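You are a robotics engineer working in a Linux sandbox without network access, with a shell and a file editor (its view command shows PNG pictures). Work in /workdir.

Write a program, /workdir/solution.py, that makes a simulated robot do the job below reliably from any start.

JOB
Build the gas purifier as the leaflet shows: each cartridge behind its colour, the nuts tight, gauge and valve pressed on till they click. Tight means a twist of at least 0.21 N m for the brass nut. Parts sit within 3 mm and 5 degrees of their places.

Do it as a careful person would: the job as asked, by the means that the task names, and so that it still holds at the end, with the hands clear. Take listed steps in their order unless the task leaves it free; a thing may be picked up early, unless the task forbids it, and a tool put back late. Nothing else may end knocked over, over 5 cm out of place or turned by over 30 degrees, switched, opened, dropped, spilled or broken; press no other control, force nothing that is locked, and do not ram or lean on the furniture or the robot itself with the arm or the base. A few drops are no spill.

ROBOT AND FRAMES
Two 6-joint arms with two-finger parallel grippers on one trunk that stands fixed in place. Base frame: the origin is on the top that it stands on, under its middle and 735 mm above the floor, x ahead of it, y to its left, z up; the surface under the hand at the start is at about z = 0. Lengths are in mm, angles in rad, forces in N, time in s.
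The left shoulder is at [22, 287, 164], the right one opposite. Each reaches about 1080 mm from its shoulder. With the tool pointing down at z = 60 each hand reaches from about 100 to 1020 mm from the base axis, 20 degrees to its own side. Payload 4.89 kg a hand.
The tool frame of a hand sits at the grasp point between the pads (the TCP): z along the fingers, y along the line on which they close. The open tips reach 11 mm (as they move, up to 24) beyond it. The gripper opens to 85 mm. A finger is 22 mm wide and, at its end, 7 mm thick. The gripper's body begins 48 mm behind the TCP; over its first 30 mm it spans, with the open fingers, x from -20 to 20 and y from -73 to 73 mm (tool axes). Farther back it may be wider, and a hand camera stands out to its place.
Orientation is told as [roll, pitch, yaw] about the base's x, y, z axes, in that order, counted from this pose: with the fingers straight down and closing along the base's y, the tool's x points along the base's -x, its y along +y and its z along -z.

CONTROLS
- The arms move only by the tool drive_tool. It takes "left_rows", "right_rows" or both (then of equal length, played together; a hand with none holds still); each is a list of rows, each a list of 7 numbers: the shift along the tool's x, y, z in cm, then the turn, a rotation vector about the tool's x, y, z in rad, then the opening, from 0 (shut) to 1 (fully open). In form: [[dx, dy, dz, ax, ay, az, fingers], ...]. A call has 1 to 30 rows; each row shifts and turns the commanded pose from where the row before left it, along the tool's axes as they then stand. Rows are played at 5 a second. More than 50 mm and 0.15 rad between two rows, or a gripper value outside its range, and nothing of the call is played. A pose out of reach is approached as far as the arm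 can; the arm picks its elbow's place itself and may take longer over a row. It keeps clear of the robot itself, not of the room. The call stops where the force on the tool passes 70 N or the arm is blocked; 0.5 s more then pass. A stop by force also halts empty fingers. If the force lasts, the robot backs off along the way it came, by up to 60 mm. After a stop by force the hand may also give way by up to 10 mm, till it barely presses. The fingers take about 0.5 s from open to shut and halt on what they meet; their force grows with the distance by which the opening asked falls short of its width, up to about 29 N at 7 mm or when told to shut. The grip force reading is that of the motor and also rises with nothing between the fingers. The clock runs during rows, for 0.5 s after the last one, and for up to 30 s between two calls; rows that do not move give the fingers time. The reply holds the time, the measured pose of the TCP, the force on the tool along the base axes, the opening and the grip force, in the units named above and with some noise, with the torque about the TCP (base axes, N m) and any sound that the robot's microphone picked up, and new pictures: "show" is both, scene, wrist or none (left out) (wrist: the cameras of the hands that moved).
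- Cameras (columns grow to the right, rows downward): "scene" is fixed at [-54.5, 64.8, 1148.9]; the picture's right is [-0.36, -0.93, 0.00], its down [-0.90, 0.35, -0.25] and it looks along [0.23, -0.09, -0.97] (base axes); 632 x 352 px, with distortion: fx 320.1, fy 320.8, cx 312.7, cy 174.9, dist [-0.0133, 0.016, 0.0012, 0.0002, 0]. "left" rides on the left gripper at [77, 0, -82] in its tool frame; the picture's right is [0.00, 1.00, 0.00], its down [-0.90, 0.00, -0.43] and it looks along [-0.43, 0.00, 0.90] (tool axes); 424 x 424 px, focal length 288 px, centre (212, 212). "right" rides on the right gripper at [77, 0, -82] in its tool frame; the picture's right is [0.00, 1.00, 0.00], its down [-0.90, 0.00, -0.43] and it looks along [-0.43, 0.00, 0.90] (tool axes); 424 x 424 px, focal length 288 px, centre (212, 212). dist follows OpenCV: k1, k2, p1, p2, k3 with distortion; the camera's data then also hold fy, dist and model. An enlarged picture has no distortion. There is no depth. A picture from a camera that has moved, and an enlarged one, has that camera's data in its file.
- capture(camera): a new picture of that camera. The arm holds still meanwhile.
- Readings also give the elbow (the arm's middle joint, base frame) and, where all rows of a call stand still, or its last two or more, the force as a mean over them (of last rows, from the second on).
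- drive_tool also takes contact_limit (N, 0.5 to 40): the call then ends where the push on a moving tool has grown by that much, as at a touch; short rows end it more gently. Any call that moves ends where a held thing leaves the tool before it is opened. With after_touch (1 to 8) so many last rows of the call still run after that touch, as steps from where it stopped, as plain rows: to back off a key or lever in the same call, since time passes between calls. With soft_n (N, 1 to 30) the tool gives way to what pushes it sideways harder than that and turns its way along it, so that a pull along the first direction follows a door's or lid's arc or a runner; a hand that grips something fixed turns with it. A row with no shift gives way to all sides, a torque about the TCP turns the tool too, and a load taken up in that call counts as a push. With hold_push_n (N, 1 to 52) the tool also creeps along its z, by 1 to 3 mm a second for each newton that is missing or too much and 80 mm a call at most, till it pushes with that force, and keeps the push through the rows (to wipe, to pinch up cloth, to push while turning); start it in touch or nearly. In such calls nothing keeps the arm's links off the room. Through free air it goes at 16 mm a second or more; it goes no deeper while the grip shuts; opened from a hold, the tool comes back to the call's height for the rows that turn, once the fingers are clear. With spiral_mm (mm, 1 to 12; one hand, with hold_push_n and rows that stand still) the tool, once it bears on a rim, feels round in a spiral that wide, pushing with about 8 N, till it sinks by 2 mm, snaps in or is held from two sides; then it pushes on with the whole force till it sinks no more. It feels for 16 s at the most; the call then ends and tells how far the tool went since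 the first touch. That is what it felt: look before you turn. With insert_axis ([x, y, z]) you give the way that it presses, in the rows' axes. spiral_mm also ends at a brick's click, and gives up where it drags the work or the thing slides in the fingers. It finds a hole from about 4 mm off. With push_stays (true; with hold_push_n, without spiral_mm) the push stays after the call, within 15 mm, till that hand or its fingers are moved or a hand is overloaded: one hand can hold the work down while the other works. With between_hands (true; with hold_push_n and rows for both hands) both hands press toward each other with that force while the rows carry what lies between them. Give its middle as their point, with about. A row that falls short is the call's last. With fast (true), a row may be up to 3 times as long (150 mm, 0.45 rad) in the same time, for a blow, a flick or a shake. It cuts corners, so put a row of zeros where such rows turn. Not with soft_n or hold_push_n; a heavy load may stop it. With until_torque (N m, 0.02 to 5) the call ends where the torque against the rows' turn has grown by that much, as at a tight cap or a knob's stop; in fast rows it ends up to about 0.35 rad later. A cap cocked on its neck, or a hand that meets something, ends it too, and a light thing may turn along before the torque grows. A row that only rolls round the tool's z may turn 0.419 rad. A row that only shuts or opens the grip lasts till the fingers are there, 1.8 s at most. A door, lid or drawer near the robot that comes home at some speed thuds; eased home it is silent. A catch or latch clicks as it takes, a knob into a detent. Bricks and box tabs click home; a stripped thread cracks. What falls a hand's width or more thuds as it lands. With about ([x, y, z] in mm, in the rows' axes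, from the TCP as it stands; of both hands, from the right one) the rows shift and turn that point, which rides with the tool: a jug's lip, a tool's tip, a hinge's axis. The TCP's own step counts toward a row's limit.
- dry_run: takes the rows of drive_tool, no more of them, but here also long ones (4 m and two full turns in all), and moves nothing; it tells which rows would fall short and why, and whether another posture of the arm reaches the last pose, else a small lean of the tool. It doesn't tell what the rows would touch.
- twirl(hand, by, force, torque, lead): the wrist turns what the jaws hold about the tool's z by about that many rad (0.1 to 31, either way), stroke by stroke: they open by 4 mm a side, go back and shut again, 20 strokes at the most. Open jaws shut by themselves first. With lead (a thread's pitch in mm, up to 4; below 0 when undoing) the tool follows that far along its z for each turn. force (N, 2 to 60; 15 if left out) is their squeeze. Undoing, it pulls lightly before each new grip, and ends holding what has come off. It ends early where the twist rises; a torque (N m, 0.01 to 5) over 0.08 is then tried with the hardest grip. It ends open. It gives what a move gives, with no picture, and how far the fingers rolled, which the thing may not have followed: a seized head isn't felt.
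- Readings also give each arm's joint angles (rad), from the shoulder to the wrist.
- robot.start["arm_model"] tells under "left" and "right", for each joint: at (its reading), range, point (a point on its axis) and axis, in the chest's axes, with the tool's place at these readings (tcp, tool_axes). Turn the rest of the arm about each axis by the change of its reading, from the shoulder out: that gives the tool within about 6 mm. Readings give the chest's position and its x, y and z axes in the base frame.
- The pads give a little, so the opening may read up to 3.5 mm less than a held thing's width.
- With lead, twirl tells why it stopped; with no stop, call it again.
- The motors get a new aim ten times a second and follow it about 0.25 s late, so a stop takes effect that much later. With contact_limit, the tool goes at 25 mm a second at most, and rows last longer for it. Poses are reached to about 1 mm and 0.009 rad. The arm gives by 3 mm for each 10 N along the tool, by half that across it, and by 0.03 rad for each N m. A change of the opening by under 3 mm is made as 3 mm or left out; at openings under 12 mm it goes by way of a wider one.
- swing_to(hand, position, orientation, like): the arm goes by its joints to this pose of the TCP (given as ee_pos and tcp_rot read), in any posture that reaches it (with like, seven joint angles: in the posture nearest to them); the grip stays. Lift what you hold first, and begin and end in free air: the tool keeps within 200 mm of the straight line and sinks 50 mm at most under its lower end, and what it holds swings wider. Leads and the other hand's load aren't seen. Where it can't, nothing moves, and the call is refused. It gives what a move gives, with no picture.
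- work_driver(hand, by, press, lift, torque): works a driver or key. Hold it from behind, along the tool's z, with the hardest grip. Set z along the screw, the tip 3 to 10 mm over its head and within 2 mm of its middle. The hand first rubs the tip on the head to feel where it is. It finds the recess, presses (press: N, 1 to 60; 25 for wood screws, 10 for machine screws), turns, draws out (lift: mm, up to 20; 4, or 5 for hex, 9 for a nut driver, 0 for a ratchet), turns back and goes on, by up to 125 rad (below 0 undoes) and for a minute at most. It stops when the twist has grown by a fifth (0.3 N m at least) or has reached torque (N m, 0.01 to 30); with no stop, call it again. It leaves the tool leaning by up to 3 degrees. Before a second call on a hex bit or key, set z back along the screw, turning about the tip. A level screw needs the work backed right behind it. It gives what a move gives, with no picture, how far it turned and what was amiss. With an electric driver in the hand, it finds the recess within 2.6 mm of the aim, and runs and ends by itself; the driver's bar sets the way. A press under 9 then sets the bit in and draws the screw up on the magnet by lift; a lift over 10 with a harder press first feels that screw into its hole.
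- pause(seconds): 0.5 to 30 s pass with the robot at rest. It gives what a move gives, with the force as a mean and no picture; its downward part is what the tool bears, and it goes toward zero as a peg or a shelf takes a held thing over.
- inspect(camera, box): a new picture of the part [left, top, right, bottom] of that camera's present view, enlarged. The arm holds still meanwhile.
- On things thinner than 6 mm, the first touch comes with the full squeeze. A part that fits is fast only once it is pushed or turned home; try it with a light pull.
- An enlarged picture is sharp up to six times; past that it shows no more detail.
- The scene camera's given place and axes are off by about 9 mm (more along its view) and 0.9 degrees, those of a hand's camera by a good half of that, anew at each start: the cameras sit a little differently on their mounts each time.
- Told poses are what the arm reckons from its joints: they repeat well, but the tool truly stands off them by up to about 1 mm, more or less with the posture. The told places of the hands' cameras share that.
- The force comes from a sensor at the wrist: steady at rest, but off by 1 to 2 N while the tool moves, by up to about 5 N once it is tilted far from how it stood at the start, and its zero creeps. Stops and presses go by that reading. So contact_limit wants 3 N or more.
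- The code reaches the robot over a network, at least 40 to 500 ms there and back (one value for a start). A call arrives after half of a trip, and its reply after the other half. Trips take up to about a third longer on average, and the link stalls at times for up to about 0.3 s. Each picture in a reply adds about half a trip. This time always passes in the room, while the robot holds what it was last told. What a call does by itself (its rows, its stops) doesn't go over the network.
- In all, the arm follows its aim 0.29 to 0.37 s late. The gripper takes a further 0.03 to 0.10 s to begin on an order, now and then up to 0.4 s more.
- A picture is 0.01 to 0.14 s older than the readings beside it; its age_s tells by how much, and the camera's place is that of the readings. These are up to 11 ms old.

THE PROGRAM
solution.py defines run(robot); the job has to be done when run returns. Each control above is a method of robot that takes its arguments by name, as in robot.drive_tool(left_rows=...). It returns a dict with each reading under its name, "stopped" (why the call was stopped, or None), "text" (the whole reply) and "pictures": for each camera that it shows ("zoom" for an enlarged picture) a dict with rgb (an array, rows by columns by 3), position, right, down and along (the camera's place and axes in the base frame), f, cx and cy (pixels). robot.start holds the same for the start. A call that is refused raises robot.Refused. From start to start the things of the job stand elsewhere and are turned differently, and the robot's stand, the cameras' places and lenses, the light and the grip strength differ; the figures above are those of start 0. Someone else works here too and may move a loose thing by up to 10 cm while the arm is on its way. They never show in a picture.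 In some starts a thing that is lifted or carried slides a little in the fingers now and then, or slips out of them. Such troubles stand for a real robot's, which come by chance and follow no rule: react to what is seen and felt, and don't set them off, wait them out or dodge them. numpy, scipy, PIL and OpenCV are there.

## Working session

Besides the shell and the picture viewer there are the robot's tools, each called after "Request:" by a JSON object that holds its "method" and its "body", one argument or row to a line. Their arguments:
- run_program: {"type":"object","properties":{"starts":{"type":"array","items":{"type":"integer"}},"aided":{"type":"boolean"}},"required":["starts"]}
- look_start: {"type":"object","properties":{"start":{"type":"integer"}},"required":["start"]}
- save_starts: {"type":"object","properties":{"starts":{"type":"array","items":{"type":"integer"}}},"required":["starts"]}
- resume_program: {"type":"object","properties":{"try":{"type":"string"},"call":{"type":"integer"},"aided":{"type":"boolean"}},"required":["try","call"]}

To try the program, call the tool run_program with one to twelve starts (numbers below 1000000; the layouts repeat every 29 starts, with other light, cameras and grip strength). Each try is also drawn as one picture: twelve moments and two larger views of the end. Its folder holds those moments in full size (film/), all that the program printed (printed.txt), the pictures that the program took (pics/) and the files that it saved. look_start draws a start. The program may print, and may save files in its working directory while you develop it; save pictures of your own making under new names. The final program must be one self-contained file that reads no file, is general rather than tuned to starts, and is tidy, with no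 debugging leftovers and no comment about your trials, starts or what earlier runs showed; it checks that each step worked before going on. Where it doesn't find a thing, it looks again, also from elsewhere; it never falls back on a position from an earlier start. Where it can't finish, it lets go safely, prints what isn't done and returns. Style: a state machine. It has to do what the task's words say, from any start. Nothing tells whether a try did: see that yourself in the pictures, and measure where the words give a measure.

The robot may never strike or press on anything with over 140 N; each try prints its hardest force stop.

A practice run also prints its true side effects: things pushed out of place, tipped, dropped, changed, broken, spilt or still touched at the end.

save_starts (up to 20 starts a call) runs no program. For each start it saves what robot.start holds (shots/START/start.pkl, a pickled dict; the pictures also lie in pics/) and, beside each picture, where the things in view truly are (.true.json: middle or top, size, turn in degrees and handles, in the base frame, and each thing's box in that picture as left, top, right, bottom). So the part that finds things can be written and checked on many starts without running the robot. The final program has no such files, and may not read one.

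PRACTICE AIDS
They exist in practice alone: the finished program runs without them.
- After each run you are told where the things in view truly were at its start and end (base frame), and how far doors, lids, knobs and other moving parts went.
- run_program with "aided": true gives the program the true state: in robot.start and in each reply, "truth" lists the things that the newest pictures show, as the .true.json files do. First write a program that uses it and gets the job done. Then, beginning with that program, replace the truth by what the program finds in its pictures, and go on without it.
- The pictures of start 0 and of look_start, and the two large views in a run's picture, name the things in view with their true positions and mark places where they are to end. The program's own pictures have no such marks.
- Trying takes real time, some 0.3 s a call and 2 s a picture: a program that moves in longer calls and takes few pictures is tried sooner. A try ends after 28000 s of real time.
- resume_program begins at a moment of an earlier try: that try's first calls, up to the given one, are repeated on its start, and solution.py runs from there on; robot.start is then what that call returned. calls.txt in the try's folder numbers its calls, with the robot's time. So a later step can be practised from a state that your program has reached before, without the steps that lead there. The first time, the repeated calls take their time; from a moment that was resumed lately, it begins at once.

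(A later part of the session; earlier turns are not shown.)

```bash
cd /workdir && cat dev/rec.py dev/dropmany.py dev/whymove.py dev/rl.py dev/crop.py dev/drops.sh dev/drop.py dev/an.py
```

```text
import pickle,time,traceback,resource
SHOTS=[];TAG=[''];NC=[0];TRUTH={};STATES=[]
_log=open('log.txt','w')
def LOG(*a): print(*a,file=_log,flush=True)
def R(x,n=1): return np.round(np.array(x,float),n).tolist()
_call=Cell.call
def _rec(s,name,**kw):
    r=_call(s,name,**kw);NC[0]+=1
    ex=[l for l in r['text'].split('\n') if not l.startswith(('t:','left_','right_','chest','truth','taken','head pan','hardest','stops so','stopped')) and 'joints allow' not in l]
    if name in('capture','inspect'):
        p=dict(list(r['pictures'].values())[0]);arm=s.arms[kw['camera']]
        p.update(tag=TAG[0],call=NC[0],cam=kw['camera'],read={k:v for k,v in s.readings.items() if k.startswith(('left','right'))},truth=r.get('truth'),t=s.readings['t'],err=arm.mount_error.copy(),held=arm.held and (arm.held.kind.name,arm.held.foot.copy(),arm.held.axis.copy()))
        p['rgb']=cv2.imencode('.png',np.asarray(p['rgb'],np.uint8))[1]
        SHOTS.append(p);TRUTH['last']=r.get('truth')
    elif ex or (r['stopped'] and 'as much as was asked' not in r['stopped']): LOG('    ',NC[0],name,r.get('t'),(r['stopped'] or '')[:160],ex)
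    return r
Cell.call=_rec
def P(p): return None if p is None else f"{p.kind.name.split()[0] if p.kind.name.split()[0] not in('brass','relief') else p.kind.name.split()[1]}{R(p.foot)}{'' if p.axis[2]>.9999 else R(p.axis,3)}"
def snapshot(j):
    c=j.cell;m=c.manifold;pp=lambda L:[(p.kind.name,p.foot.copy(),p.axis.copy()) for p in L]
    return dict(call=NC[0],read={k:v for k,v in c.readings.items() if k.startswith(('left','right','t')) and k not in('text','truth')},loose=pp(c.loose),fitted=pp(c.fitted),lost=pp(c.lost),boards=[dict(vars(b)) for b in c.boards],man=m and (m.values.copy(),{h:v.copy() for h,v in m.by_hand.items()}),
      err={h:a.mount_error.copy() for h,a in c.arms.items()},work=list(c.work_places),bare=None if c.bare_table is None else c.bare_table.astype(np.float16),steps=j.steps and [[(s.kind.name,s.spot,s.done) for s in st] for st in j.steps],shunned=list(j.shunned),floor=c.floor)
def _wrap(name):
    f=getattr(Job,name)
    def g(j):
        TAG[0]=name;t=time.process_time();n=NC[0];t0=j.cell.readings['t'];ns=len(SHOTS);nl=len(j.cell.loose)
        if name=='choose': STATES.append(snapshot(j))
        try: r=f(j)
        except Trouble as e:
            LOG(f'{n} t{t0:.0f} {name} TROUBLE {e}');raise
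        c=j.cell;pl=j.plan;x=''
        if name=='survey': x=f"views {len(j.views)} man {R(c.manifold.values,2)} boards {[(R(b.place[:2],0),R(b.yaw,2)) for b in c.boards]} "+' '.join(P(p) for p in c.loose)+f' missing {[k.name for k in c.missing()]}'
        if name=='calibrate': x=f"{[R(v,3) for v in c.manifold.by_hand.values()]} {[s.kind.name for s in j.steps[0]]}"
        if name=='search': x=f"target {R(j.searched[-1],0)} guesses {[P(g) for g in j.guesses]} missing {[k.name for k in c.missing()]}"
        if name=='examine': x=f"found {P(c.loose[-1])} {near_truth(c.loose[-1])}" if len(c.loose)>nl else f'dismissed {P(j.dismissed[-1][0])} {near_truth(j.dismissed[-1][0])}'
        if name=='choose' and pl: x=f"#{len(STATES)-1} {P(pl.part)} {pl.arm.name} park {pl.parking[0]:.2f} pick z{R(pl.pick.axes[:,2],2)} r{pl.pick.room:.0f}/{pl.place.room:.0f} -> {pl.seat.spot if pl.seat else P(pl.hold.out_of(pl.place.position,pl.place.axes))}"
        if name=='approach': x=P(pl.part)+(f' lost {[P(p) for p in c.lost]}' if r is State.CHOOSE else '')
        if name in('grasp','carry'): x=f"{P(pl.arm.held)} open {pl.arm.opening:.1f}"
        if name in('lower','press','thread'): x=f"{P(pl.arm.carried())} F{R(pl.arm.reading('force'))}"
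        LOG(f'{n} t{t0:.0f} s{ns} {name}>{r.name} cpu{time.process_time()-t:.0f} {x}');return r
    setattr(Job,name,g)
for _s in State:
    if _s is not State.DONE: _wrap(_s.name.lower())
def near_truth(p):
    T=[t for t in TRUTH.get('last') or [] if p.kind.name.split()[-1] in t['name'] and 'centre' in t]
    t=min(T,key=lambda t:np.linalg.norm(np.array(t['centre'])-p.middle),default=None)
    return '' if t is None else f"err {R(p.middle-t['centre'])} tilt {t.get('tilt')}"
_fp=fit_part;SH=[0]
def fit_part(*a):
    r=_fp(*a);SH[0]=r[1];return r
def _logged(name):
    f=globals()[name]
    def g(view,part,*a):
        r=f(view,part,*a);LOG('      ',f's{len(SHOTS)-1}',name,'None' if r is None else f"d{R(r.foot-part.foot)} ax{R(r.axis-part.axis,3)}",f'sh{SH[0]:.2f}',near_truth(part),'|',near_truth(r) if r else '');return r
    globals()[name]=g
for _n in('measure_resting','measure_seated'): _logged(_n)
_gm=Grip.measure
def _m(g,v):
    r=_gm(g,v);a,b=g.held.out_of(v.tool_place,v.tool_axes),r and r.out_of(v.tool_place,v.tool_axes)
    LOG('      ',f's{len(SHOTS)-1}','measure_held','None' if r is None else f"d{R(b.middle-a.middle)} ax{R(b.axis-a.axis,3)}",'sh1.0',near_truth(a),'|',near_truth(b) if r else '');return r
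Grip.measure=_m
_feel=Arm.feel
def _f(a,*k):
    r=_feel(a,*k)
    if a.held: LOG('       feel',r,P(a.carried()),R(a.reading('force')))
    return r
Arm.feel=_f
_run=run
def run(robot):
    try: _run(robot)
    except Exception: print(traceback.format_exc()[-1500:]);LOG(traceback.format_exc())
    finally: LOG('rss',resource.getrusage(0).ru_maxrss//1024,'cpu',int(time.process_time()));pickle.dump(dict(shots=SHOTS,states=STATES,start={k:v for k,v in robot.start.items() if k not in('pictures',)}),open('rec.pkl','wb'))
# dev only: never fits anything; lets go of each part on its way to the seat, and finds it again
_rng=np.random.default_rng();D=dict(n=0,kind=None,armed=True,gone=[]);MOST_TROUBLES=999;MOST_PLANS=999;MOST_SEARCHES=10
POOL=[GAUGE]*3+[VALVE,NUT,NUT,LID,LID,SLEEVE,SLEEVE]+list(CARTRIDGES.values())[:2]
_follow=Arm.follow
def _df(arm,legs):
    if TAG[0]=='carry' and arm.held and arm.asked_opening==0 and D['job'].plan.seat and D['armed']:
        name=arm.held.kind.name.split()[-1];D['armed']=False;D['n']+=1;D['dropped']=True
        def p(rows,**o):
            del arm.play
            k=int(_rng.integers(0,max(len(rows)-2,1)));rows=[list(r) for r in rows[:k+3]]
            for r in rows[k:]: r[6]=min(1.,(2*arm.held.kind.radius+14)/85)
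            arm.asked_opening=1;arm.play(rows);arm.asked_opening=0
            LOG('   DROP',name,k,R(arm.position));return arm.set_opening(0)
        arm.play=p
    return _follow(arm,legs)
Arm.follow=_df
_choose=Job.choose
def tr(j):
    T=TRUTH.get('last') or []
    return [(t['name'].split()[-1],t['centre'],t.get('tilt')) for t in T if 'centre' in t and t.get('tilt') is not None and any(k.name.split()[-1] in t['name'] for k in ALL_PARTS) and not any(np.linalg.norm(p.middle-t['centre'])<9 for p in j.cell.fitted+j.cell.loose)]
def _dc(j):
    D['job']=j;c=j.cell
    if j.steps is None or (c.missing() and j.searches_left>0): return _choose(j)
    if c.missing():
        print('NOT FOUND',[k.name for k in c.missing()]);LOG('NOT FOUND',[k.name for k in c.missing()])
        for k in c.missing(): ALL_PARTS.remove(k)
        c.lost=[]
    if D.pop('dropped',False): D['part']=c.loose[-1] if c.loose[-1].kind is D['kind'] else None;D['fresh']=False;D['n_plans']=0
    while True:
        if D.get('part') is None:
            if D['n']>=NDROP or c.readings['t']>2200: return State.WITHDRAW
            D['kind']=POOL[_rng.integers(len(POOL))];L=[p for p in c.loose if p.kind is D['kind'] and not any(flat_distance(p.middle,g)<15 for g in D['gone'])]
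            if not L: D['n']+=.1;continue
            D['part']=L[_rng.integers(len(L))];D['fresh']=True;D['n_plans']=0
        if D['part'] not in c.loose: D['part']=next((p for p in c.loose[::-1] if p.kind is D['kind']),None)
        if D['part'] is None: continue
        part=D['part'];spot={GAUGE:GAUGE_PORT,VALVE:RELIEF_PORT}.get(part.kind) or RODS[_rng.integers(3)];seat=Seat(part.kind,spot)
        j.steps=[[seat]];ONLY[0]=part;r=_choose(j);D['n_plans']+=1
        if r is State.WITHDRAW or D['n_plans']>8:
            print('NO PLAN',P(part));LOG('NO PLAN',P(part),len(STATES)-1);D['gone'].append(part.middle);D['part']=None;continue
        if j.plan.seat and not D['fresh'] and not D.get('counted'): print('ok',part.kind.name.split()[-1],end='; ');LOG('RECOVERED');D['part']=None;continue
        D['armed']=True;return r
ONLY=[None];NDROP=12
def _np(self,seats):
    pairs=[(ONLY[0],seats[0])];plan=best_of(self.fits(*pairs[0]))
    if plan is None or plan.pick.room<AMPLE_ROOM:
        move=best_of(self.relays(*pairs[0]))
        if move and (plan is None or move.room>plan.room+4): return move
    return plan or best_of(self.clearings(pairs))
Planner.next_plan=_np
Job.choose=_dc
def _ver(j):
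    j.cell.lose(Part.resting(j.plan.part.kind,j.plan.place.position,UP));return State.CHOOSE
Job.verify=_ver
_search=Job.search
def _ds(j):
    r=_search(j);LOG('      truth',tr(j));return r
Job.search=_ds
_print=print
def print(*a,**k):
    if 'slipped' not in str(a[0]): _print(*a,**k)
exec(open('dev/rl.py').read());exec(open('dev/why.py').read())
R=rec(sys.argv[1]);c=cell_at(R,int(sys.argv[2]));sh=R['states'][int(sys.argv[2])]['shunned']
seats=next(filter(None,([s for s in st if not s.done] for st in c.steps)))
for part in [p for p in c.loose if any(p.kind is s.kind for s in seats)]:
    seat=next(s for s in seats if s.kind is part.kind);P=Planner(c,sh,True)
    spots,room=P.handy_spots(part,seat);print(part.kind.name,part.middle.round(),part.axis.round(2),'handy',len(spots),room,'free',len(P.free_spots(part)),[(a.name,round(p[0],2)) for a,p in P.crews()])
    for yaws,lean,last in P.turns(part):
        hold=hold_for(part,tool_axes(yaws[0],lean),[lean,last])
        if not hold: print(lean,last,'no hold');continue
        for y in yaws[:: max(1,len(yaws)//4)]:
            ax=tool_axes(y,lean)
            if not np.allclose(ax@hold.axis,part.axis,atol=.05): continue
            out=[]
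            for arm,pk in P.crews():
                p=part.foot-ax@hold.foot;q=arm.kinematics.inverse(p,ax)
                if not np.isnan(q).any():
                    rid=hand_balls(2*part.kind.radius+11);out.append((round(arm.clearance(q,rid,[part],pk,None)[0]),arm.name,round(pk[0],2),why(arm,q,rid,[part],pk)[:2],[(round(s.room),P.gets_to(arm,pk,s)) for s in P.stances(arm,pk,hold,[(part.foot,ax)],[part])]))
            print(round(y,2),round(lean,2),round(last,2),max(out,default=None))
exec(open('dev/off.py').read())
KINDS={k.name:k for k in ALL_PARTS}
def rec(run): return pickle.load(open(f'runs/{run}/rec.pkl','rb'))
def restore(c,s,read=True):
    pp=lambda L:[Part(KINDS[n],f.copy(),a.copy()) for n,f,a in L]
    c.loose,c.fitted,c.lost=pp(s['loose']),pp(s['fitted']),pp(s['lost']);c.boards=[Board(**b) for b in s['boards']]
    c.manifold=Manifold(s['man'][0]);c.manifold.by_hand=s['man'][1]
    for h in HANDS: c.arms[h].mount_error=s['err'][h]
    c.work_places=[];c.widen_work_area(s['work']);c.bare_table=s['bare'].astype(float);c.floor=s['floor']
    if read: c.readings=s['read']
    return s['steps'] and [[Seat(KINDS[n],sp,d) for n,sp,d in st] for st in s['steps']]
def cell_at(R,k):
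    r=FakeRobot.__new__(FakeRobot);r.start=R['start'];c=Cell(r);c.steps=restore(c,R['states'][k]);return c
def shot(R,k):
    p=dict(R['shots'][k]);p['rgb']=cv2.imdecode(p['rgb'],1)
    c=cell_at(R,max([i for i,s in enumerate(R['states']) if s['call']<p['call']] or [0]))
    c.arms[p['cam']].mount_error=p['err'];c.arms[p['cam']].held=p['held'] and Part(KINDS[p['held'][0]],*p['held'][1:]);v=fview(c,p)
    v.held=p['held'] and Part(KINDS[p['held'][0]],*p['held'][1:]).out_of(v.tool_place,v.tool_axes)
    return c,v
def true_part(v,part):
    T=[t for t in v.pic['truth'] or [] if part.kind.name.split()[-1] in t['name'] and 'centre' in t]
    return min(T,key=lambda t:np.linalg.norm(np.array(t['centre'])-part.middle),default=None)
def show(v,part=None,k=1.4):
    if part is None: return draw(v,np.zeros((0,3)),k=k)
    F=frame_of(part.axis);e=part_edges(part.kind,(v.place-part.foot)@F)
    return draw(v,part.foot+e.points@F.T,k=k)
exec(open('dev/rl.py').read())
def crop(run,k,pt=None,half=45,size=300,R=None):
    c,v=shot(R or rec(run),k);im=np.ascontiguousarray(v.rgb[:,:,::-1])
    if pt is not None:
        x,y=v.project(np.array(pt,float));h=half/v.pixel_size(np.array(pt,float));im=cv2.getRectSubPix(im,(int(2*h),int(2*h)),(float(x),float(y)))
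    im=cv2.resize(im,(size,size),interpolation=cv2.INTER_CUBIC);cv2.putText(im,f'{run[4:]} s{k}',(3,13),0,.45,(0,0,255),1);return im
#!/bin/sh
# usage: drops.sh run  -> what followed each drop
awk '/DROP|TROUBLE/{on=1;n=0} on{ if($0 !~ /measure_held|feel |align>|release>|grasp>CARRY|drive_tool|twirl/){ if($0 ~ /search>|truth/){n++; if(n>6) next}; print substr($0,1,215)} } /verify>CHOOSE/{on=0}' runs/$1/log.txt | grep -v "^       s[0-9]* measure_seated"
# dev only: lets go of some parts on the way, to exercise the recovery
_rng=np.random.default_rng();DROPS={'n':0,'seen':set()}
DROP_P={'cartridge':.12,'sleeve':.12,'lid':.25,'nut':.25,'gauge':.6,'valve':.5}
_follow=Arm.follow
def _df(arm,legs):
    if TAG[0]=='carry' and arm.held and arm.asked_opening==0 and DROPS['n']<5:
        name=arm.held.kind.name.split()[-1]
        if name not in DROPS['seen'] and _rng.random()<DROP_P[name]:
            DROPS['seen'].add(name);DROPS['n']+=1
            play=arm.play
            def p(rows,**o):
                del arm.play
                k=int(_rng.integers(0,len(rows)));rows=[list(r) for r in rows[:k+3]]
                for r in rows[k:]: r[6]=min(1.,(2*arm.held.kind.radius+14)/85)
                arm.asked_opening=1;arm.play(rows);arm.asked_opening=0
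                LOG('   DROP',name,k,R(arm.position));return arm.set_opening(0)
            arm.play=p
    return _follow(arm,legs)
Arm.follow=_df
_search=Job.search
def _ds(j):
    r=_search(j);T=TRUTH.get('last') or []
    LOG('      truth',[(t['name'].split()[-1],t['centre'],t.get('tilt')) for t in T if 'centre' in t and any(k.name.split()[-1] in t['name'] for k in ALL_PARTS) and not any(np.linalg.norm(p.middle-t['centre'])<6 for p in j.cell.fitted+j.cell.loose[:-1])])
    return r
Job.search=_ds
"""anomalies of runs: python dev/an.py 023"""
import os,sys,re,glob,ast
for d in sorted(glob.glob(f'runs/{sys.argv[1]}*'),key=lambda s:int(s.split('start')[-1])):
    try: L=open(d+'/log.txt').read().split('\n')
    except OSError: continue
    print('==',d,L[-3].split()[1] if len(L)>2 else '',L[-2] if len(L)>2 else '');L=L[:-2]
    out=[]
    for l in L:
        s=l.strip()
        m=re.match(r's\d+ measure_(\w+) (None|d(\[.*?\]) ax(\[.*?\])) sh([\d.]+)(.*)',s)
        if m:
            errs=[ast.literal_eval(e) for e in re.findall(r'err (\[.*?\])',m[6])];tl=re.findall(r'tilt (\d+)',m[6])
            bad=m[2]=='None' or float(m[5])<0.42
            if m[2]!='None':
                dd=max(map(abs,ast.literal_eval(m[3])))
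                bad|=dd>(6 if m[1]=='resting' else 2.0)
                if errs: bad|=max(map(abs,errs[-1]))>1.7 or (m[1]!='resting' and (max(map(abs,errs[0]))>1.7 or int(tl[0])in range(3,80)))
            if bad: out.append('   '+s.replace('measure_','').replace(' ax[0.0, 0.0, 0.0]','').replace(', ',','))
            continue
        if s.startswith('feel True') or 'twirl' in s and ('torque asked' in s or "['fingers rolled" in s or '[]' in s) or 'heard: snap' in s: continue
        if re.match(r'\d+ t\d+ s\d+ ',s):
            st=s.split()[3];cpu=int(s.split()[4][3:])
            if st in('search>CHOOSE','approach>CHOOSE','verify>LOWER') or st.startswith('recover') or cpu>45 or (st=='choose>APPROACH' and (' left ' in s or not s.endswith(')') or min(map(int,re.search(r' r(\d+)/(\d+)',s).groups()))<8) and len(sys.argv)>2) or st=='choose>WITHDRAW': out.append(s.replace(', ',',')[:170])
            continue
        if s: out.append(s.replace('; the commanded pose is now the measured one','').replace(', ',',')[:200])
    seen={};out=[o for o in out if seen.setdefault(k:=re.sub(r"[-\d.]+","",o),[]).append(1) or len(seen[k])<=int(os.environ.get("N",3))]
    print("\n".join(out))
```

```bash
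cd /workdir && cat src/a_kin.py src/b_space.py
```

```text
"""Builds the gas purifier: cartridges, sleeves, lids, nuts, then gauge and valve."""
from contextlib import contextmanager
from dataclasses import dataclass
from enum import Enum, auto
from itertools import islice, permutations, product
from operator import itemgetter

import cv2
import numpy as np
from scipy import ndimage
from scipy.spatial import ConvexHull
from scipy.spatial.transform import Rotation

# Lengths are in mm, angles in rad and forces in N, in the base frame unless told otherwise.

HANDS = ("left", "right")
OTHER = {"left": "right", "right": "left"}
UP = np.array([0.0, 0.0, 1.0])


class Trouble(Exception):
    """A step did not work out."""


# ---------------------------------------------------------------- geometry

DOWN = np.diag([-1.0, 1.0, -1.0])


def unit(v):
    v = np.asarray(v, float)
    return v / np.maximum(np.linalg.norm(v, axis=-1, keepdims=True), 1e-12)


def turn(rotvec):
    return Rotation.from_rotvec(rotvec).as_matrix()


def rotvec_of(matrix):
    return Rotation.from_matrix(matrix).as_rotvec()


def turn_between(start, end):
    """The least turn that takes one direction to another."""
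    pivot = np.cross(start, end)
    return turn(unit(pivot) * np.arctan2(np.linalg.norm(pivot), start @ end))


def yawed(yaw):
    c, s = np.cos(yaw), np.sin(yaw)
    return np.array([[c, -s, 0.0], [s, c, 0.0], [0.0, 0.0, 1.0]])


def tool_axes(yaw, lean=0.0):
    """Axes of a tool that points down, its tips leant toward its heading by `lean`."""
    return yawed(yaw) @ turn([0.0, -lean, 0.0]) @ DOWN


def heading(yaw):
    return np.array([np.cos(yaw), np.sin(yaw), 0.0])


def wrap(angle):
    return (angle + np.pi) % (2 * np.pi) - np.pi


def at_height(point, z):
    return np.array([point[0], point[1], z], float)


def flat_distance(a, b):
    return float(np.hypot(a[0] - b[0], a[1] - b[1]))


def dot(a, b):
    return np.sum(a * b, axis=-1)


def across(axis):
    """Two unit vectors at right angles to `axis` and to each other."""
    first = unit(np.cross(axis, [1.0, 0.0, 0.0] if abs(axis[0]) < 0.8 else [0.0, 1.0, 0.0]))
    return first, np.cross(axis, first)


# ---------------------------------------------------------------- the arms

UPPER_ARM, FOREARM, WRIST_STEP, TOOL_LENGTH = 425.0, 392.0, 100.0, 242.0
SHOULDER_SIDE, FOREARM_SIDE, WRIST_SIDE = 138.0, 7.0, 134.0
ARM_JOINTS = [0, 1, 3, 4, 5, 6]
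FULL_OPENING = 85.0
CAMERA_PLACE = np.array([77.0, 0.0, -82.0])
CAMERA_AXES = np.array([[0.0, 1.0, 0.0], [-0.9026, 0.0, -0.4305], [-0.4305, 0.0, 0.9026]]).T


def tip_reach(opening):
    """How far the finger tips stand beyond the TCP at this opening."""
    return float(np.sqrt(57.15 ** 2 - (opening / 2 - 5) ** 2) - 32.1)


def balls_along(a, b, radius, count):
    share = np.linspace(0, 1, count)[:, None]
    centres = a[..., None, :] * (1 - share) + b[..., None, :] * share
    return np.concatenate([centres, np.full(centres.shape[:-1] + (1,), float(radius))], -1)


BULKY_BALLS, HAND_BALLS = 12, 40


def hand_balls(opening):
    """Gripper and camera as balls [x, y, z, radius] in the tool frame, the bulky ones first."""
    half, tip = opening / 2, tip_reach(opening)
    balls = [(0, 0, -100, 42), (0, 0, -128, 42), (84, 0, -97, 26), (55, 0, -112, 13)]
    for side in (-1, 1):
        balls += [(0, side * 20, -70, 23), (0, side * (half + 14), tip - 52, 15),
                  (0, side * (half / 2 + 33), tip / 2 - 60, 17), (0, side * (half / 5 + 48), -80, 17)]
    for side, x in product((-1, 1), (-6, 6)):
        balls += [(x, side * (half + 3.5), tip - 5 - 8 * k, 5) for k in range(4)]
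        balls += [(x, side * (half + 7), tip - 20 - 10 * k, 7) for k in range(3)]
    return np.array(balls, float)


class Kinematics:
    """One arm in its elbow-up, wrist-down posture; joints come as arrays [..., 6]."""

    def __init__(self, model, chest):
        self.foot = np.array(model["point"][0]) + [0.0, 0.0, chest[2]]
        self.side = float(np.sign(model["axis"][0][2]))
        self.limits = np.array(model["range"])[ARM_JOINTS]

    def chain(self, q):
        s = self.side
        a, zero = s * q[..., 0], np.zeros(q.shape[:-1])
        out = np.stack([np.cos(a), np.sin(a), zero], -1)
        left = np.stack([-np.sin(a), np.cos(a), zero], -1)

        def leaning(angle):
            return np.sin(angle)[..., None] * out + np.cos(angle)[..., None] * UP

        pitch = q[..., 1] + q[..., 2] - q[..., 3]
        elbow = self.foot + UPPER_ARM * leaning(q[..., 1])
        wrist = elbow + FOREARM * leaning(q[..., 1] + q[..., 2])
        step = leaning(pitch + np.pi / 2)
        z = -np.sin(q[..., 4:5]) * leaning(pitch) + np.cos(q[..., 4:5]) * s * left
        x = -np.cos(q[..., 5:6]) * step - np.sin(q[..., 5:6]) * s * np.cross(z, step)
        centre = wrist + s * WRIST_SIDE * left + WRIST_STEP * step
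        return s * left, elbow, wrist, step, centre, np.stack([x, np.cross(z, x), z], -1)

    def forward(self, q):
        centre, axes = self.chain(np.asarray(q, float))[-2:]
        return centre + TOOL_LENGTH * axes[..., 2], axes

    def inverse(self, position, axes):
        """Joints for these poses; NaN where they are out of reach."""
        s, z = self.side, axes[..., 2]
        centre = position - TOOL_LENGTH * z - self.foot
        with np.errstate(invalid="ignore"):
            radius = np.hypot(centre[..., 0], centre[..., 1])
            a = wrap(np.arctan2(centre[..., 1], centre[..., 0]) - np.arcsin(s * WRIST_SIDE / radius))
            out = np.stack([np.cos(a), np.sin(a), 0 * a], -1)
            left = np.stack([-np.sin(a), np.cos(a), 0 * a], -1)
            step = unit(np.cross(z, left))
            pitch = np.arctan2(-step[..., 2], dot(step, out))
            wrist = centre - WRIST_STEP * step
            reach, rise = dot(wrist, out), wrist[..., 2]
            bend = np.arccos((reach ** 2 + rise ** 2 - UPPER_ARM ** 2 - FOREARM ** 2)
                             / (2 * UPPER_ARM * FOREARM))
            lift = np.arctan2(reach, rise) - np.arctan2(FOREARM * np.sin(bend),
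                                                        UPPER_ARM + FOREARM * np.cos(bend))
            sway = np.arccos(np.clip(s * dot(z, left), -1, 1))
            roll = np.arctan2(-s * dot(axes[..., 0], np.cross(z, step)), -dot(axes[..., 0], step))
            q = np.stack(np.broadcast_arrays(s * a, lift, bend, lift + bend - pitch, sway, roll), -1)
            fine = ((q > self.limits[:, 0] + 0.04) & (q < self.limits[:, 1] - 0.04)).all(-1)
            fine &= (bend > 0.3) & (np.abs(sway - np.pi / 2) < 1.2)
        return np.where(fine[..., None], q, np.nan)

    def balls(self, q, hand):
        """The arm as groups of balls, from the shoulder out; `hand` rides on the tool."""
        inward, elbow, wrist, step, centre, axes = self.chain(np.asarray(q, float))
        foot, z = np.broadcast_to(self.foot, elbow.shape), axes[..., 2]
        wrist_inner = wrist + WRIST_SIDE * inward
        riding = np.einsum("...ij,nj->...ni", axes, hand[:, :3]) + (centre + TOOL_LENGTH * z)[..., None, :]
        groups = {
            "post": [balls_along(foot - [0, 0, 130], foot + [0, 0, 15], 64, 5),
                     balls_along(foot - [0, 0, 175], foot, 80, 1)],
            "shoulder": [balls_along(foot + 50 * inward, foot + SHOULDER_SIDE * inward, 61, 5),
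                         balls_along(foot + 162 * inward - 25 * UP, foot, 37, 1)],
            "upper": [balls_along(foot + SHOULDER_SIDE * inward, elbow + SHOULDER_SIDE * inward, 52, 10),
                      balls_along(elbow + 15 * inward, elbow + 155 * inward, 62, 4)],
            "fore": [balls_along(elbow + FOREARM_SIDE * inward, wrist + FOREARM_SIDE * inward, 43, 11)],
            "wrist": [balls_along(wrist - 15 * inward, wrist_inner, 42, 5),
                      balls_along(wrist_inner - 20 * step, centre, 42, 4),
                      balls_along(centre - 20 * z, centre + 85 * z, 42, 4)],
            "hand": [np.concatenate([riding, np.broadcast_to(hand[:, 3:], riding.shape[:-1] + (1,))], -1)],
        }
        return {name: np.concatenate(balls, -2) for name, balls in groups.items()}


# ---------------------------------------------------------------- obstacles

def corner_distance(first, second):
    """Signed distance to a solid from the signed distances to two of its faces at right angles."""
    return np.hypot(np.maximum(first, 0), np.maximum(second, 0)) + np.minimum(np.maximum(first, second), 0)


@dataclass(eq=False)
class Post:
    """An upright cylinder."""
    place: np.ndarray
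    radius: float
    top: float

    def distance(self, p):
        side = np.hypot(p[..., 0] - self.place[0], p[..., 1] - self.place[1]) - self.radius
        over = p[..., 2] - self.top
        return corner_distance(side, over)

    def corners(self):
        return np.array([at_height(self.place, z) + 1.1 * self.radius * heading(k * np.pi / 4)
                         for k in range(8) for z in (0.0, self.top)])


@dataclass(eq=False)
class Bar:
    """A cylinder with round ends."""
    start: np.ndarray
    end: np.ndarray
    radius: float

    def distance(self, p):
        way = self.end - self.start
        share = np.clip((p - self.start) @ way / (way @ way), 0, 1)
        return np.linalg.norm(p - self.start - share[..., None] * way, axis=-1) - self.radius


@dataclass(eq=False)
class Box:
    centre: np.ndarray
    axes: np.ndarray
    half: np.ndarray

    def distance(self, p):
        beyond = np.abs((p - self.centre) @ self.axes) - self.half
        return np.linalg.norm(np.maximum(beyond, 0), axis=-1) + np.minimum(beyond.max(-1), 0)

    def corners(self):
        signs = np.array([[x, y, z] for x in (-1, 1) for y in (-1, 1) for z in (-1, 1)])
        return self.centre + (signs * self.half) @ self.axes.T


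@dataclass(eq=False)
class Balls:
    balls: np.ndarray

    def distance(self, p):
        flat = p.reshape(-1, 3)
        squares = (flat ** 2).sum(1)[:, None] - 2 * flat @ self.balls[:, :3].T + (self.balls[:, :3] ** 2).sum(1)
        return (np.sqrt(np.maximum(squares, 0)) - self.balls[:, 3]).min(1).reshape(p.shape[:-1])


class Surroundings:
    """All that lies well beyond the work places and the arms' feet; other things may stand there."""
    HEIGHT = 265.0

    def __init__(self, places, feet):
        self.sides = ConvexHull([(place + margin * heading(k * np.pi / 6))[:2] for k in range(12)
                                 for group, margin in ((places, 195.0), (feet, 290.0)) for place in group]).equations

    def distance(self, p):
        return corner_distance(-(p[..., :2] @ self.sides[:, :2].T + self.sides[:, 2]).max(-1), p[..., 2] - self.HEIGHT)


FAR_ENOUGH = 40.0


def least_gap(things, groups):
    """For each pose, the least gap between the things and these groups of balls [pose, ball, 4]."""
    centres = np.stack([balls[..., :3].mean(1) for balls in groups])
    sizes = np.stack([(np.linalg.norm(balls[..., :3] - centre[:, None], axis=-1) + balls[..., 3]).max(1)
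                      for balls, centre in zip(groups, centres)])
    gaps = np.full(len(groups[0]), FAR_ENOUGH)
    for thing in things:
        for balls, near in zip(groups, thing.distance(centres) - sizes < gaps):
            if near.any():
                gaps[near] = np.minimum(gaps[near], (thing.distance(balls[near, :, :3]) - balls[near, :, 3]).min(1))
    return gaps


def mutual_gap(first, second):
    """For each pose, the least gap between two groups of balls."""
    a, b = first[..., :3], second[..., :3]
    squares = dot(a, a)[:, :, None] - 2 * a @ b.swapaxes(1, 2) + dot(b, b)[:, None]
    return (np.sqrt(np.maximum(squares, 0)) - first[:, :, None, 3] - second[:, None, :, 3]).min((1, 2))


MAST = [Post(np.zeros(2), 50.0, 100.0),
        Box(np.array([-20.0, 0.0, 107.0]), np.eye(3), np.array([104.0, 28.0, 14.0])),
        Bar(np.array([0.0, 0.0, 110.0]), np.array([-170.0, 0.0, 860.0]), 20.0),
        Box(np.array([-160.0, 0.0, 880.0]), np.eye(3), np.array([110.0, 100.0, 80.0]))]
MAST_BALLS = np.vstack([balls_along(MAST[2].start, MAST[2].end, 22, 30), balls_along(20 * UP, 80 * UP, 56, 3),
                        balls_along(np.array([-105.0, 0.0, 107.0]), np.array([65.0, 0.0, 107.0]), 36, 8)])

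# A taller bench stands behind the table on the left, so nothing swings out over that edge low down.
BENCH = Box(np.array([-597.0, 1075.0, 0.0]), np.eye(3), np.array([500.0, 750.0, 190.0]))
```

```bash
cd /workdir && for s in 0 1 5 12 14 21; do echo "=== $s"; grep -n "NOT FOUND\|NO PLAN\|TROUBLE" runs/032_start$s/log.txt | grep -v "slipped out" | cut -c1-220; done; cat runs/032_start0/printed.txt | head -30
```

```text
=== 0
92:NOT FOUND ['relief valve']
=== 1
97:NOT FOUND ['gauge']
139:NOT FOUND ['sleeve']
339:601 t1180 set_down TROUBLE the left arm did not reach its aim: stopped in row 3 (left hand): the force on the tool passed its limit at 70 N (the readings are from after the stop); the commanded pose is now the measur
=== 5
42:NOT FOUND ['gauge']
192:NOT FOUND ['lid']
361:NO PLAN oxygen[419.6, 23.7, 15.0][0.5, 0.866, 0.0] 67
426:NO PLAN drying[47.9, 306.1, 15.0][0.981, 0.196, 0.0] 83
=== 12
43:NO PLAN sleeve[150.0, -149.1, 23.5][0.428, 0.904, 0.0] 10
48:131 t325 grasp TROUBLE the hand met something on its way to the lid
146:NO PLAN sleeve[32.5, -75.9, 23.5][0.842, 0.539, 0.0] 28
247:NOT FOUND ['gauge']
287:553 t1326 grasp TROUBLE the fingers did not shut on the brass nut
293:565 t1352 grasp TROUBLE the fingers did not shut on the brass nut
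303:NO PLAN nut[425.8, -407.9, 17.0][0.0, 0.0, -1.0] 62
=== 14
131:NO PLAN gauge[153.8, -168.3, 11.4][-0.794, 0.459, 0.399] 19
204:NO PLAN valve[360.1, -320.4, 11.5][0.995, 0.0, 0.1] 29
302:NO PLAN sleeve[149.2, 335.9, 23.5][0.808, 0.589, 0.0] 52
389:NO PLAN lid[470.1, -439.3, 25.0][1.0, 0.0, 0.0] 63
461:NOT FOUND ['drying cartridge']
=== 21
115:NOT FOUND ['gauge']
ok nut; NOT FOUND ['relief valve']
ok nut; ok lid; ok cartridge; ok gauge; ok gauge; ok gauge; ok cartridge; ok lid; ok cartridge; ok gauge; Not done: gauge.
```

```bash
cd /workdir && cat src/c_view.py
```

```text
# ---------------------------------------------------------------- pictures

LIGHTER = np.array([1.0, 1.0, 1.0]) / 3
YELLOWER = np.array([0.5, 0.5, -1.0])
ANY_STEP = np.zeros(3)


def step_up(value, low, high):
    return np.clip((value - low) / (high - low), 0, 1)


class View:
    """One picture of a hand's camera, with the robot's own parts masked out."""

    def __init__(self, picture, arm, robot_balls):
        self.arm = arm
        self.rgb = np.asarray(picture["rgb"], np.uint8)
        self.size = np.array(self.rgb.shape[1::-1])
        self.focal = float(picture["f"])
        self.centre = np.array([picture["cx"], picture["cy"]]) - 0.5
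        told_axes = np.array([picture["right"], picture["down"], picture["along"]], float).T
        self.told_axes = Rotation.from_matrix(told_axes).as_matrix()
        self.tool_place, self.tool_axes = arm.position, self.told_axes @ CAMERA_AXES.T
        self.told_place = self.tool_place + self.tool_axes @ CAMERA_PLACE
        self.robot_balls = robot_balls
        self.refresh()

    def refresh(self):
        """Takes up the arm's latest estimate of how the camera sits on its mount."""
        self.place, self.axes = self.camera(self.arm.mount_error)
        self.open = ~self.cover(self.robot_balls)
        self.cache = {}

    def camera(self, error):
        return self.told_place + self.told_axes @ error[:3], self.told_axes @ turn(error[3:])

    def project(self, points, error=None):
        place, axes = (self.place, self.axes) if error is None else self.camera(error)
        local = (points - place) @ axes
        return self.centre + self.focal * local[..., :2] / np.maximum(local[..., 2:], 1e-3)

    def rays(self, pixels):
        flat = (np.asarray(pixels, float) - self.centre) / self.focal
        return np.concatenate([flat, np.ones(flat.shape[:-1] + (1,))], -1) @ self.axes.T

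    def on_level(self, pixels, z):
        rays = self.rays(pixels)
        return self.place + rays * (z - self.place[2]) / np.minimum(rays[..., 2:], -1e-3)

    def pixel_size(self, point):
        return float((point - self.place) @ self.axes[:, 2]) / self.focal

    def cover(self, balls):
        """The pixels that these balls hide, where they stand over the table."""
        small = 4
        columns, rows = np.meshgrid(*[(np.arange(n // small) + 0.5) * small - 0.5 for n in self.size])
        rays = unit(self.rays(np.stack([columns, rows], -1))).astype(np.float32)
        offsets = balls[:, :3] - self.place
        squares = dot(offsets, offsets) - balls[:, 3] ** 2
        along, squares = rays @ offsets[squares > 25].T.astype(np.float32), squares[squares > 25].astype(np.float32)
        entry = along - np.sqrt(np.maximum(along ** 2 - squares, 0))
        hit = ((along > np.sqrt(squares)) & (entry * rays[..., 2:] > -self.place[2])).any(-1)
        return cv2.resize(hit.astype(np.float32), tuple(self.size)) > 0.2

    def outline(self, points, grow=0):
        """The pixels inside the convex outline of these points."""
        mask = np.zeros(self.rgb.shape[:2], np.uint8)
        pixels = np.clip(self.project(points), -3e4, 3e4)[(points - self.place) @ self.axes[:, 2] > 5]
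        if len(pixels) > 2:
            hull = np.round(cv2.convexHull(pixels.astype(np.float32)) * 16).astype(np.int32)
            cv2.fillConvexPoly(mask, hull, 1, cv2.LINE_8, 4)
            if grow:
                cv2.polylines(mask, [hull], True, 1, int(2 * grow + 1), cv2.LINE_8, 4)
        return mask > 0

    def without(self, things):
        """The pixels that show neither the robot nor these things."""
        usable = self.open.copy()
        for thing in things:
            usable &= ~self.outline(thing.corners(), 1)
        return usable * np.uint8(255)

    def sample(self, image, pixels):
        """The image's values at these pixels, with masks and bytes as shares of one; zero outside it."""
        flat = np.clip(pixels, -1e4, 1e4).reshape(-1, pixels.shape[-2], 2).astype(np.float32)
        image = image * np.uint8(255) if image.dtype == bool else image
        values = cv2.remap(image, flat, None, cv2.INTER_LINEAR).reshape(pixels.shape[:-1] + image.shape[2:])
        return values / np.float32(255) if image.dtype == np.uint8 else values

    def tones(self):
        """The picture with the table's own colour, light and vignetting divided out."""
        if "tones" not in self.cache:
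            rgb = self.rgb.astype(np.float32) + 2
            small = cv2.resize(rgb, None, fx=0.25, fy=0.25, interpolation=cv2.INTER_AREA)
            usable = cv2.resize(self.open.astype(np.float32), small.shape[1::-1]) > 0.99
            light = small.mean(2)
            bright = usable & (light >= np.percentile(light[usable], 65)) if usable.sum() > 50 else light > 0
            white = np.median(small[bright], 0)
            tint = small / white / (small / white).mean(2, keepdims=True)
            plain = usable & (np.abs(tint - 1).max(2) < 0.035)
            table = np.broadcast_to(white, small.shape)
            for share in (0.62, 0.85, 0.9):
                weight = (plain & (light > share * table.mean(2))).astype(np.float32)[..., None]
                total = cv2.GaussianBlur(small * weight, (0, 0), 9) + 0.01 * white
                table = total / (cv2.GaussianBlur(weight, (0, 0), 9)[..., None] + 0.01)
            self.cache["tones"] = cv2.GaussianBlur(rgb, (0, 0), 0.8) / cv2.resize(table.astype(np.float32), tuple(self.size))
        return self.cache["tones"]

    def colour(self, name):
        """How much each pixel looks like this colour, from 0 to 255."""
        if name not in self.cache:
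            self.cache[name] = np.uint8(255 * COLOURS[name](*np.moveaxis(self.tones(), -1, 0)))
        return self.cache[name]


def redness(r, g, b):
    """0 for yellow, 1 for pure red."""
    return (r - g) / np.maximum(r - b, 0.03)


def warmth(r, g, b):
    return (r - b) / (r + 0.1)


def greyness(r, g, b):
    return step_up((np.maximum(np.maximum(r, g), b) - np.minimum(np.minimum(r, g), b)) / (g + 0.1), 0.16, 0.08)


def cyan(r, g, b):
    return step_up(((g + b) / 2 - r) / (g + 0.1), 0.012, 0.05)


COLOURS = {
    "brass": lambda r, g, b: step_up(warmth(r, g, b), 0.15, 0.35) * step_up(redness(r, g, b), 0.58, 0.45),
    "orange": lambda r, g, b: (step_up(warmth(r, g, b), 0.25, 0.45) * step_up(redness(r, g, b), 0.45, 0.56)
                               * step_up(redness(r, g, b), 0.88, 0.76)),
    "red": lambda r, g, b: step_up(warmth(r, g, b), 0.22, 0.4) * step_up(redness(r, g, b), 0.8, 0.92),
    "blue": lambda r, g, b: step_up((b - (r + g) / 2) / (b + 0.1), 0.2, 0.36),
    "black": lambda r, g, b: step_up(np.maximum(np.maximum(r, g), b), 0.68, 0.5) * step_up(abs(r - b), 0.18, 0.1),
    "clear": lambda r, g, b: cyan(r, g, b) * step_up(g, 0.3, 0.45) * step_up(abs(b - g) / (g + 0.1), 0.2, 0.12),
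    "dial": lambda r, g, b: step_up(g, 1.03, 1.09) * greyness(r, g, b),
    "steel": lambda r, g, b: step_up(g, 0.88, 0.78) * step_up(g, 0.3, 0.5) * greyness(r, g, b),
    "table": lambda r, g, b: (step_up(g, 0.45, 0.65) * step_up(g, 1.1, 1.04) * greyness(r, g, b)
                              * (1 - cyan(r, g, b))),
}


# ---------------------------------------------------------------- fitting edges

@dataclass
class Edges:
    """Points on a thing's visible edges, each with its tangent, outward way and colour step."""
    points: np.ndarray
    tangents: np.ndarray
    outward: np.ndarray
    inside: np.ndarray

    @staticmethod
    def of(points, tangents, outward, inside):
        return Edges(*(np.broadcast_to(np.asarray(a, float), points.shape)
                       for a in (points, tangents, outward, inside)))

    @staticmethod
    def join(pieces):
        return Edges(*(np.vstack(arrays) for arrays in zip(*(vars(p).values() for p in pieces))))

    def where(self, keep):
        return Edges(*(a[keep] for a in vars(self).values()))


def line_edges(start, end, outward, inside, spacing=4.0):
    count = max(int(np.linalg.norm(end - start) / spacing), 2)
    return Edges.of(start + (np.arange(count)[:, None] + 0.5) / count * (end - start), unit(end - start),
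                    outward, inside)


def ring_edges(centre, axis, radius, inside, count=48):
    first, second = across(axis)
    angle = np.arange(count)[:, None] * 2 * np.pi / count
    outward = np.cos(angle) * first + np.sin(angle) * second
    return Edges.of(centre + radius * outward, np.cross(axis, outward), outward, inside)


def facing(edges, eye):
    """How squarely the wall at each edge point faces the eye; below zero it is turned away."""
    return dot(edges.outward, unit(eye - edges.points))


def flank_edges(foot, axis, length, radius, eye, inside, spacing=3.0):
    """The two lines along which a cylinder's wall turns away from the eye."""
    toward = eye - foot - ((eye - foot) @ axis) * axis
    share = radius / max(np.linalg.norm(toward), radius)
    toward, lines = unit(toward), []
    for side in (-1, 1):
        outward = share * toward + side * np.sqrt(1 - share ** 2) * np.cross(axis, toward)
        start = foot + radius * outward
        lines.append(line_edges(start, start + length * axis, outward, inside, spacing))
    return Edges.join(lines).where(np.full(2 * len(lines[0].points), share < 0.7))


def hidden_by(edges, eye, foot, axis, length, radius):
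    """Which edge points a cylinder hides from the eye."""
    sight = eye - edges.points
    start, speed = (edges.points - foot) @ axis, sight @ axis
    speed = np.where(np.abs(speed) < 1e-6, 1e-6, speed)
    first, last = np.clip(np.sort([-start / speed, (length - start) / speed], 0), 0, 1)
    offset, drift = edges.points - foot - start[:, None] * axis, sight - speed[:, None] * axis
    nearest = np.clip(-dot(offset, drift) / np.maximum(dot(drift, drift), 1e-9), first, last)
    return (last > first) & (np.linalg.norm(offset + nearest[:, None] * drift, axis=1) < radius)


@dataclass
class Sighting:
    """Where the edge points of a thing (in its own frame) were found in a view."""
    view: View
    edges: Edges
    pixels: np.ndarray
    normals: np.ndarray
    weights: np.ndarray
    looked_for: int

    def misfit(self, place, axes, error=None):
        return dot(self.view.project(place + self.edges.points @ axes.T, error) - self.pixels, self.normals)


def sight_edges(view, edges, place, axes, reach, usable=None):
    """Looks `reach` pixels to both sides of each edge point for the step in colour."""
    points = place + edges.points @ axes.T
    pixels = view.project(points)
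    along = unit(view.project(points + 0.2 * edges.tangents @ axes.T) - pixels)
    normals = along[:, ::-1] * [1, -1]
    normals *= np.sign(dot(normals, view.project(points + 0.2 * edges.outward @ axes.T) - pixels) + 1e-12)[:, None]
    offsets = np.arange(-reach - 1, reach + 1.01, 0.5)
    lines = pixels[:, None] + offsets[:, None] * normals[:, None]
    seen = np.zeros(len(points), bool)
    if len(points):
        seen = (view.sample(view.open if usable is None else usable, lines) > 0.99).all(1)
    if not seen.any():
        return Sighting(view, edges.where(seen), np.zeros((0, 2)), np.zeros((0, 2)), np.zeros(0), 0)
    lines, along, inside = lines[seen], along[seen], edges.inside[seen]
    profile = np.mean([view.sample(view.tones(), lines + k * along[:, None]) for k in (-1.0, 0.0, 1.0)], 0)
    fall = profile[:, :-2] - profile[:, 2:]
    strength = np.where(inside.any(1)[:, None], dot(fall, inside[:, None]), np.linalg.norm(fall, axis=2) / 1.7)
    offsets = offsets[1:-1]
    peaks = (strength[:, 1:-1] >= strength[:, :-2]) & (strength[:, 1:-1] > strength[:, 2:])
    rating = np.where(peaks, strength[:, 1:-1], -1) * np.exp(-0.5 * (offsets[1:-1] / reach) ** 2)
    best, rows = rating.argmax(1) + 1, np.arange(len(rating))
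    before, peak, after = (strength[rows, best + k] for k in (-1, 0, 1))
    found = offsets[best] + 0.25 * (before - after) / np.minimum(before - 2 * peak + after, -1e-9)
    good = (rating.max(1) > 0) & (peak > 0.008)
    return Sighting(view, edges.where(seen).where(good), (pixels[seen] + found[:, None] * normals[seen])[good],
                    normals[seen][good], np.sqrt(step_up(peak[good], 0.0, 0.06)), int(seen.sum()))


def robust_fit(misfit, start, prior, tolerance):
    """Minimises pixel misfits, with outliers played down, and the `prior` terms in full."""
    values = np.array(start, float)
    for _ in range(6):
        base = misfit(values)
        slopes = np.stack([(misfit(values + 1e-4 * e) - base) / 1e-4 for e in np.eye(len(values))], 1)
        weight = 1 / (1 + (base / tolerance) ** 2)
        pull = prior(values)
        pull_slopes = np.stack([(prior(values + 1e-4 * e) - pull) / 1e-4 for e in np.eye(len(values))], 1)
        values -= np.linalg.lstsq(np.vstack([slopes * weight[:, None], pull_slopes]),
                                  np.concatenate([base * weight, pull]), rcond=None)[0]
    return values


def fit_pose(views, edges_for, pose_of, start, spread, reaches, usable=None):
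    """Fits a thing's pose to its edges; gives the parameters and the share of edges that agree."""
    values, agreeing, looked_for = np.array(start, float), 0.0, 0
    for reach in reaches:
        place, axes = pose_of(values)
        sightings = [sight_edges(view, edges_for((view.place - place) @ axes), place, axes, reach, usable)
                     for view in views]
        looked_for = sum(s.looked_for for s in sightings)
        if sum(len(s.pixels) for s in sightings) < 8:
            return values, 0.0

        def misfit(v):
            pose = pose_of(v)
            return np.concatenate([s.misfit(*pose) * s.weights for s in sightings])

        values = robust_fit(misfit, values, lambda v: (v - start) / spread, max(0.6, reach / 3))
        agreeing = sum((s.weights * (np.abs(s.misfit(*pose_of(values))) < 0.45 * reach)).sum() for s in sightings)
    return values, agreeing / max(looked_for, 1)
```

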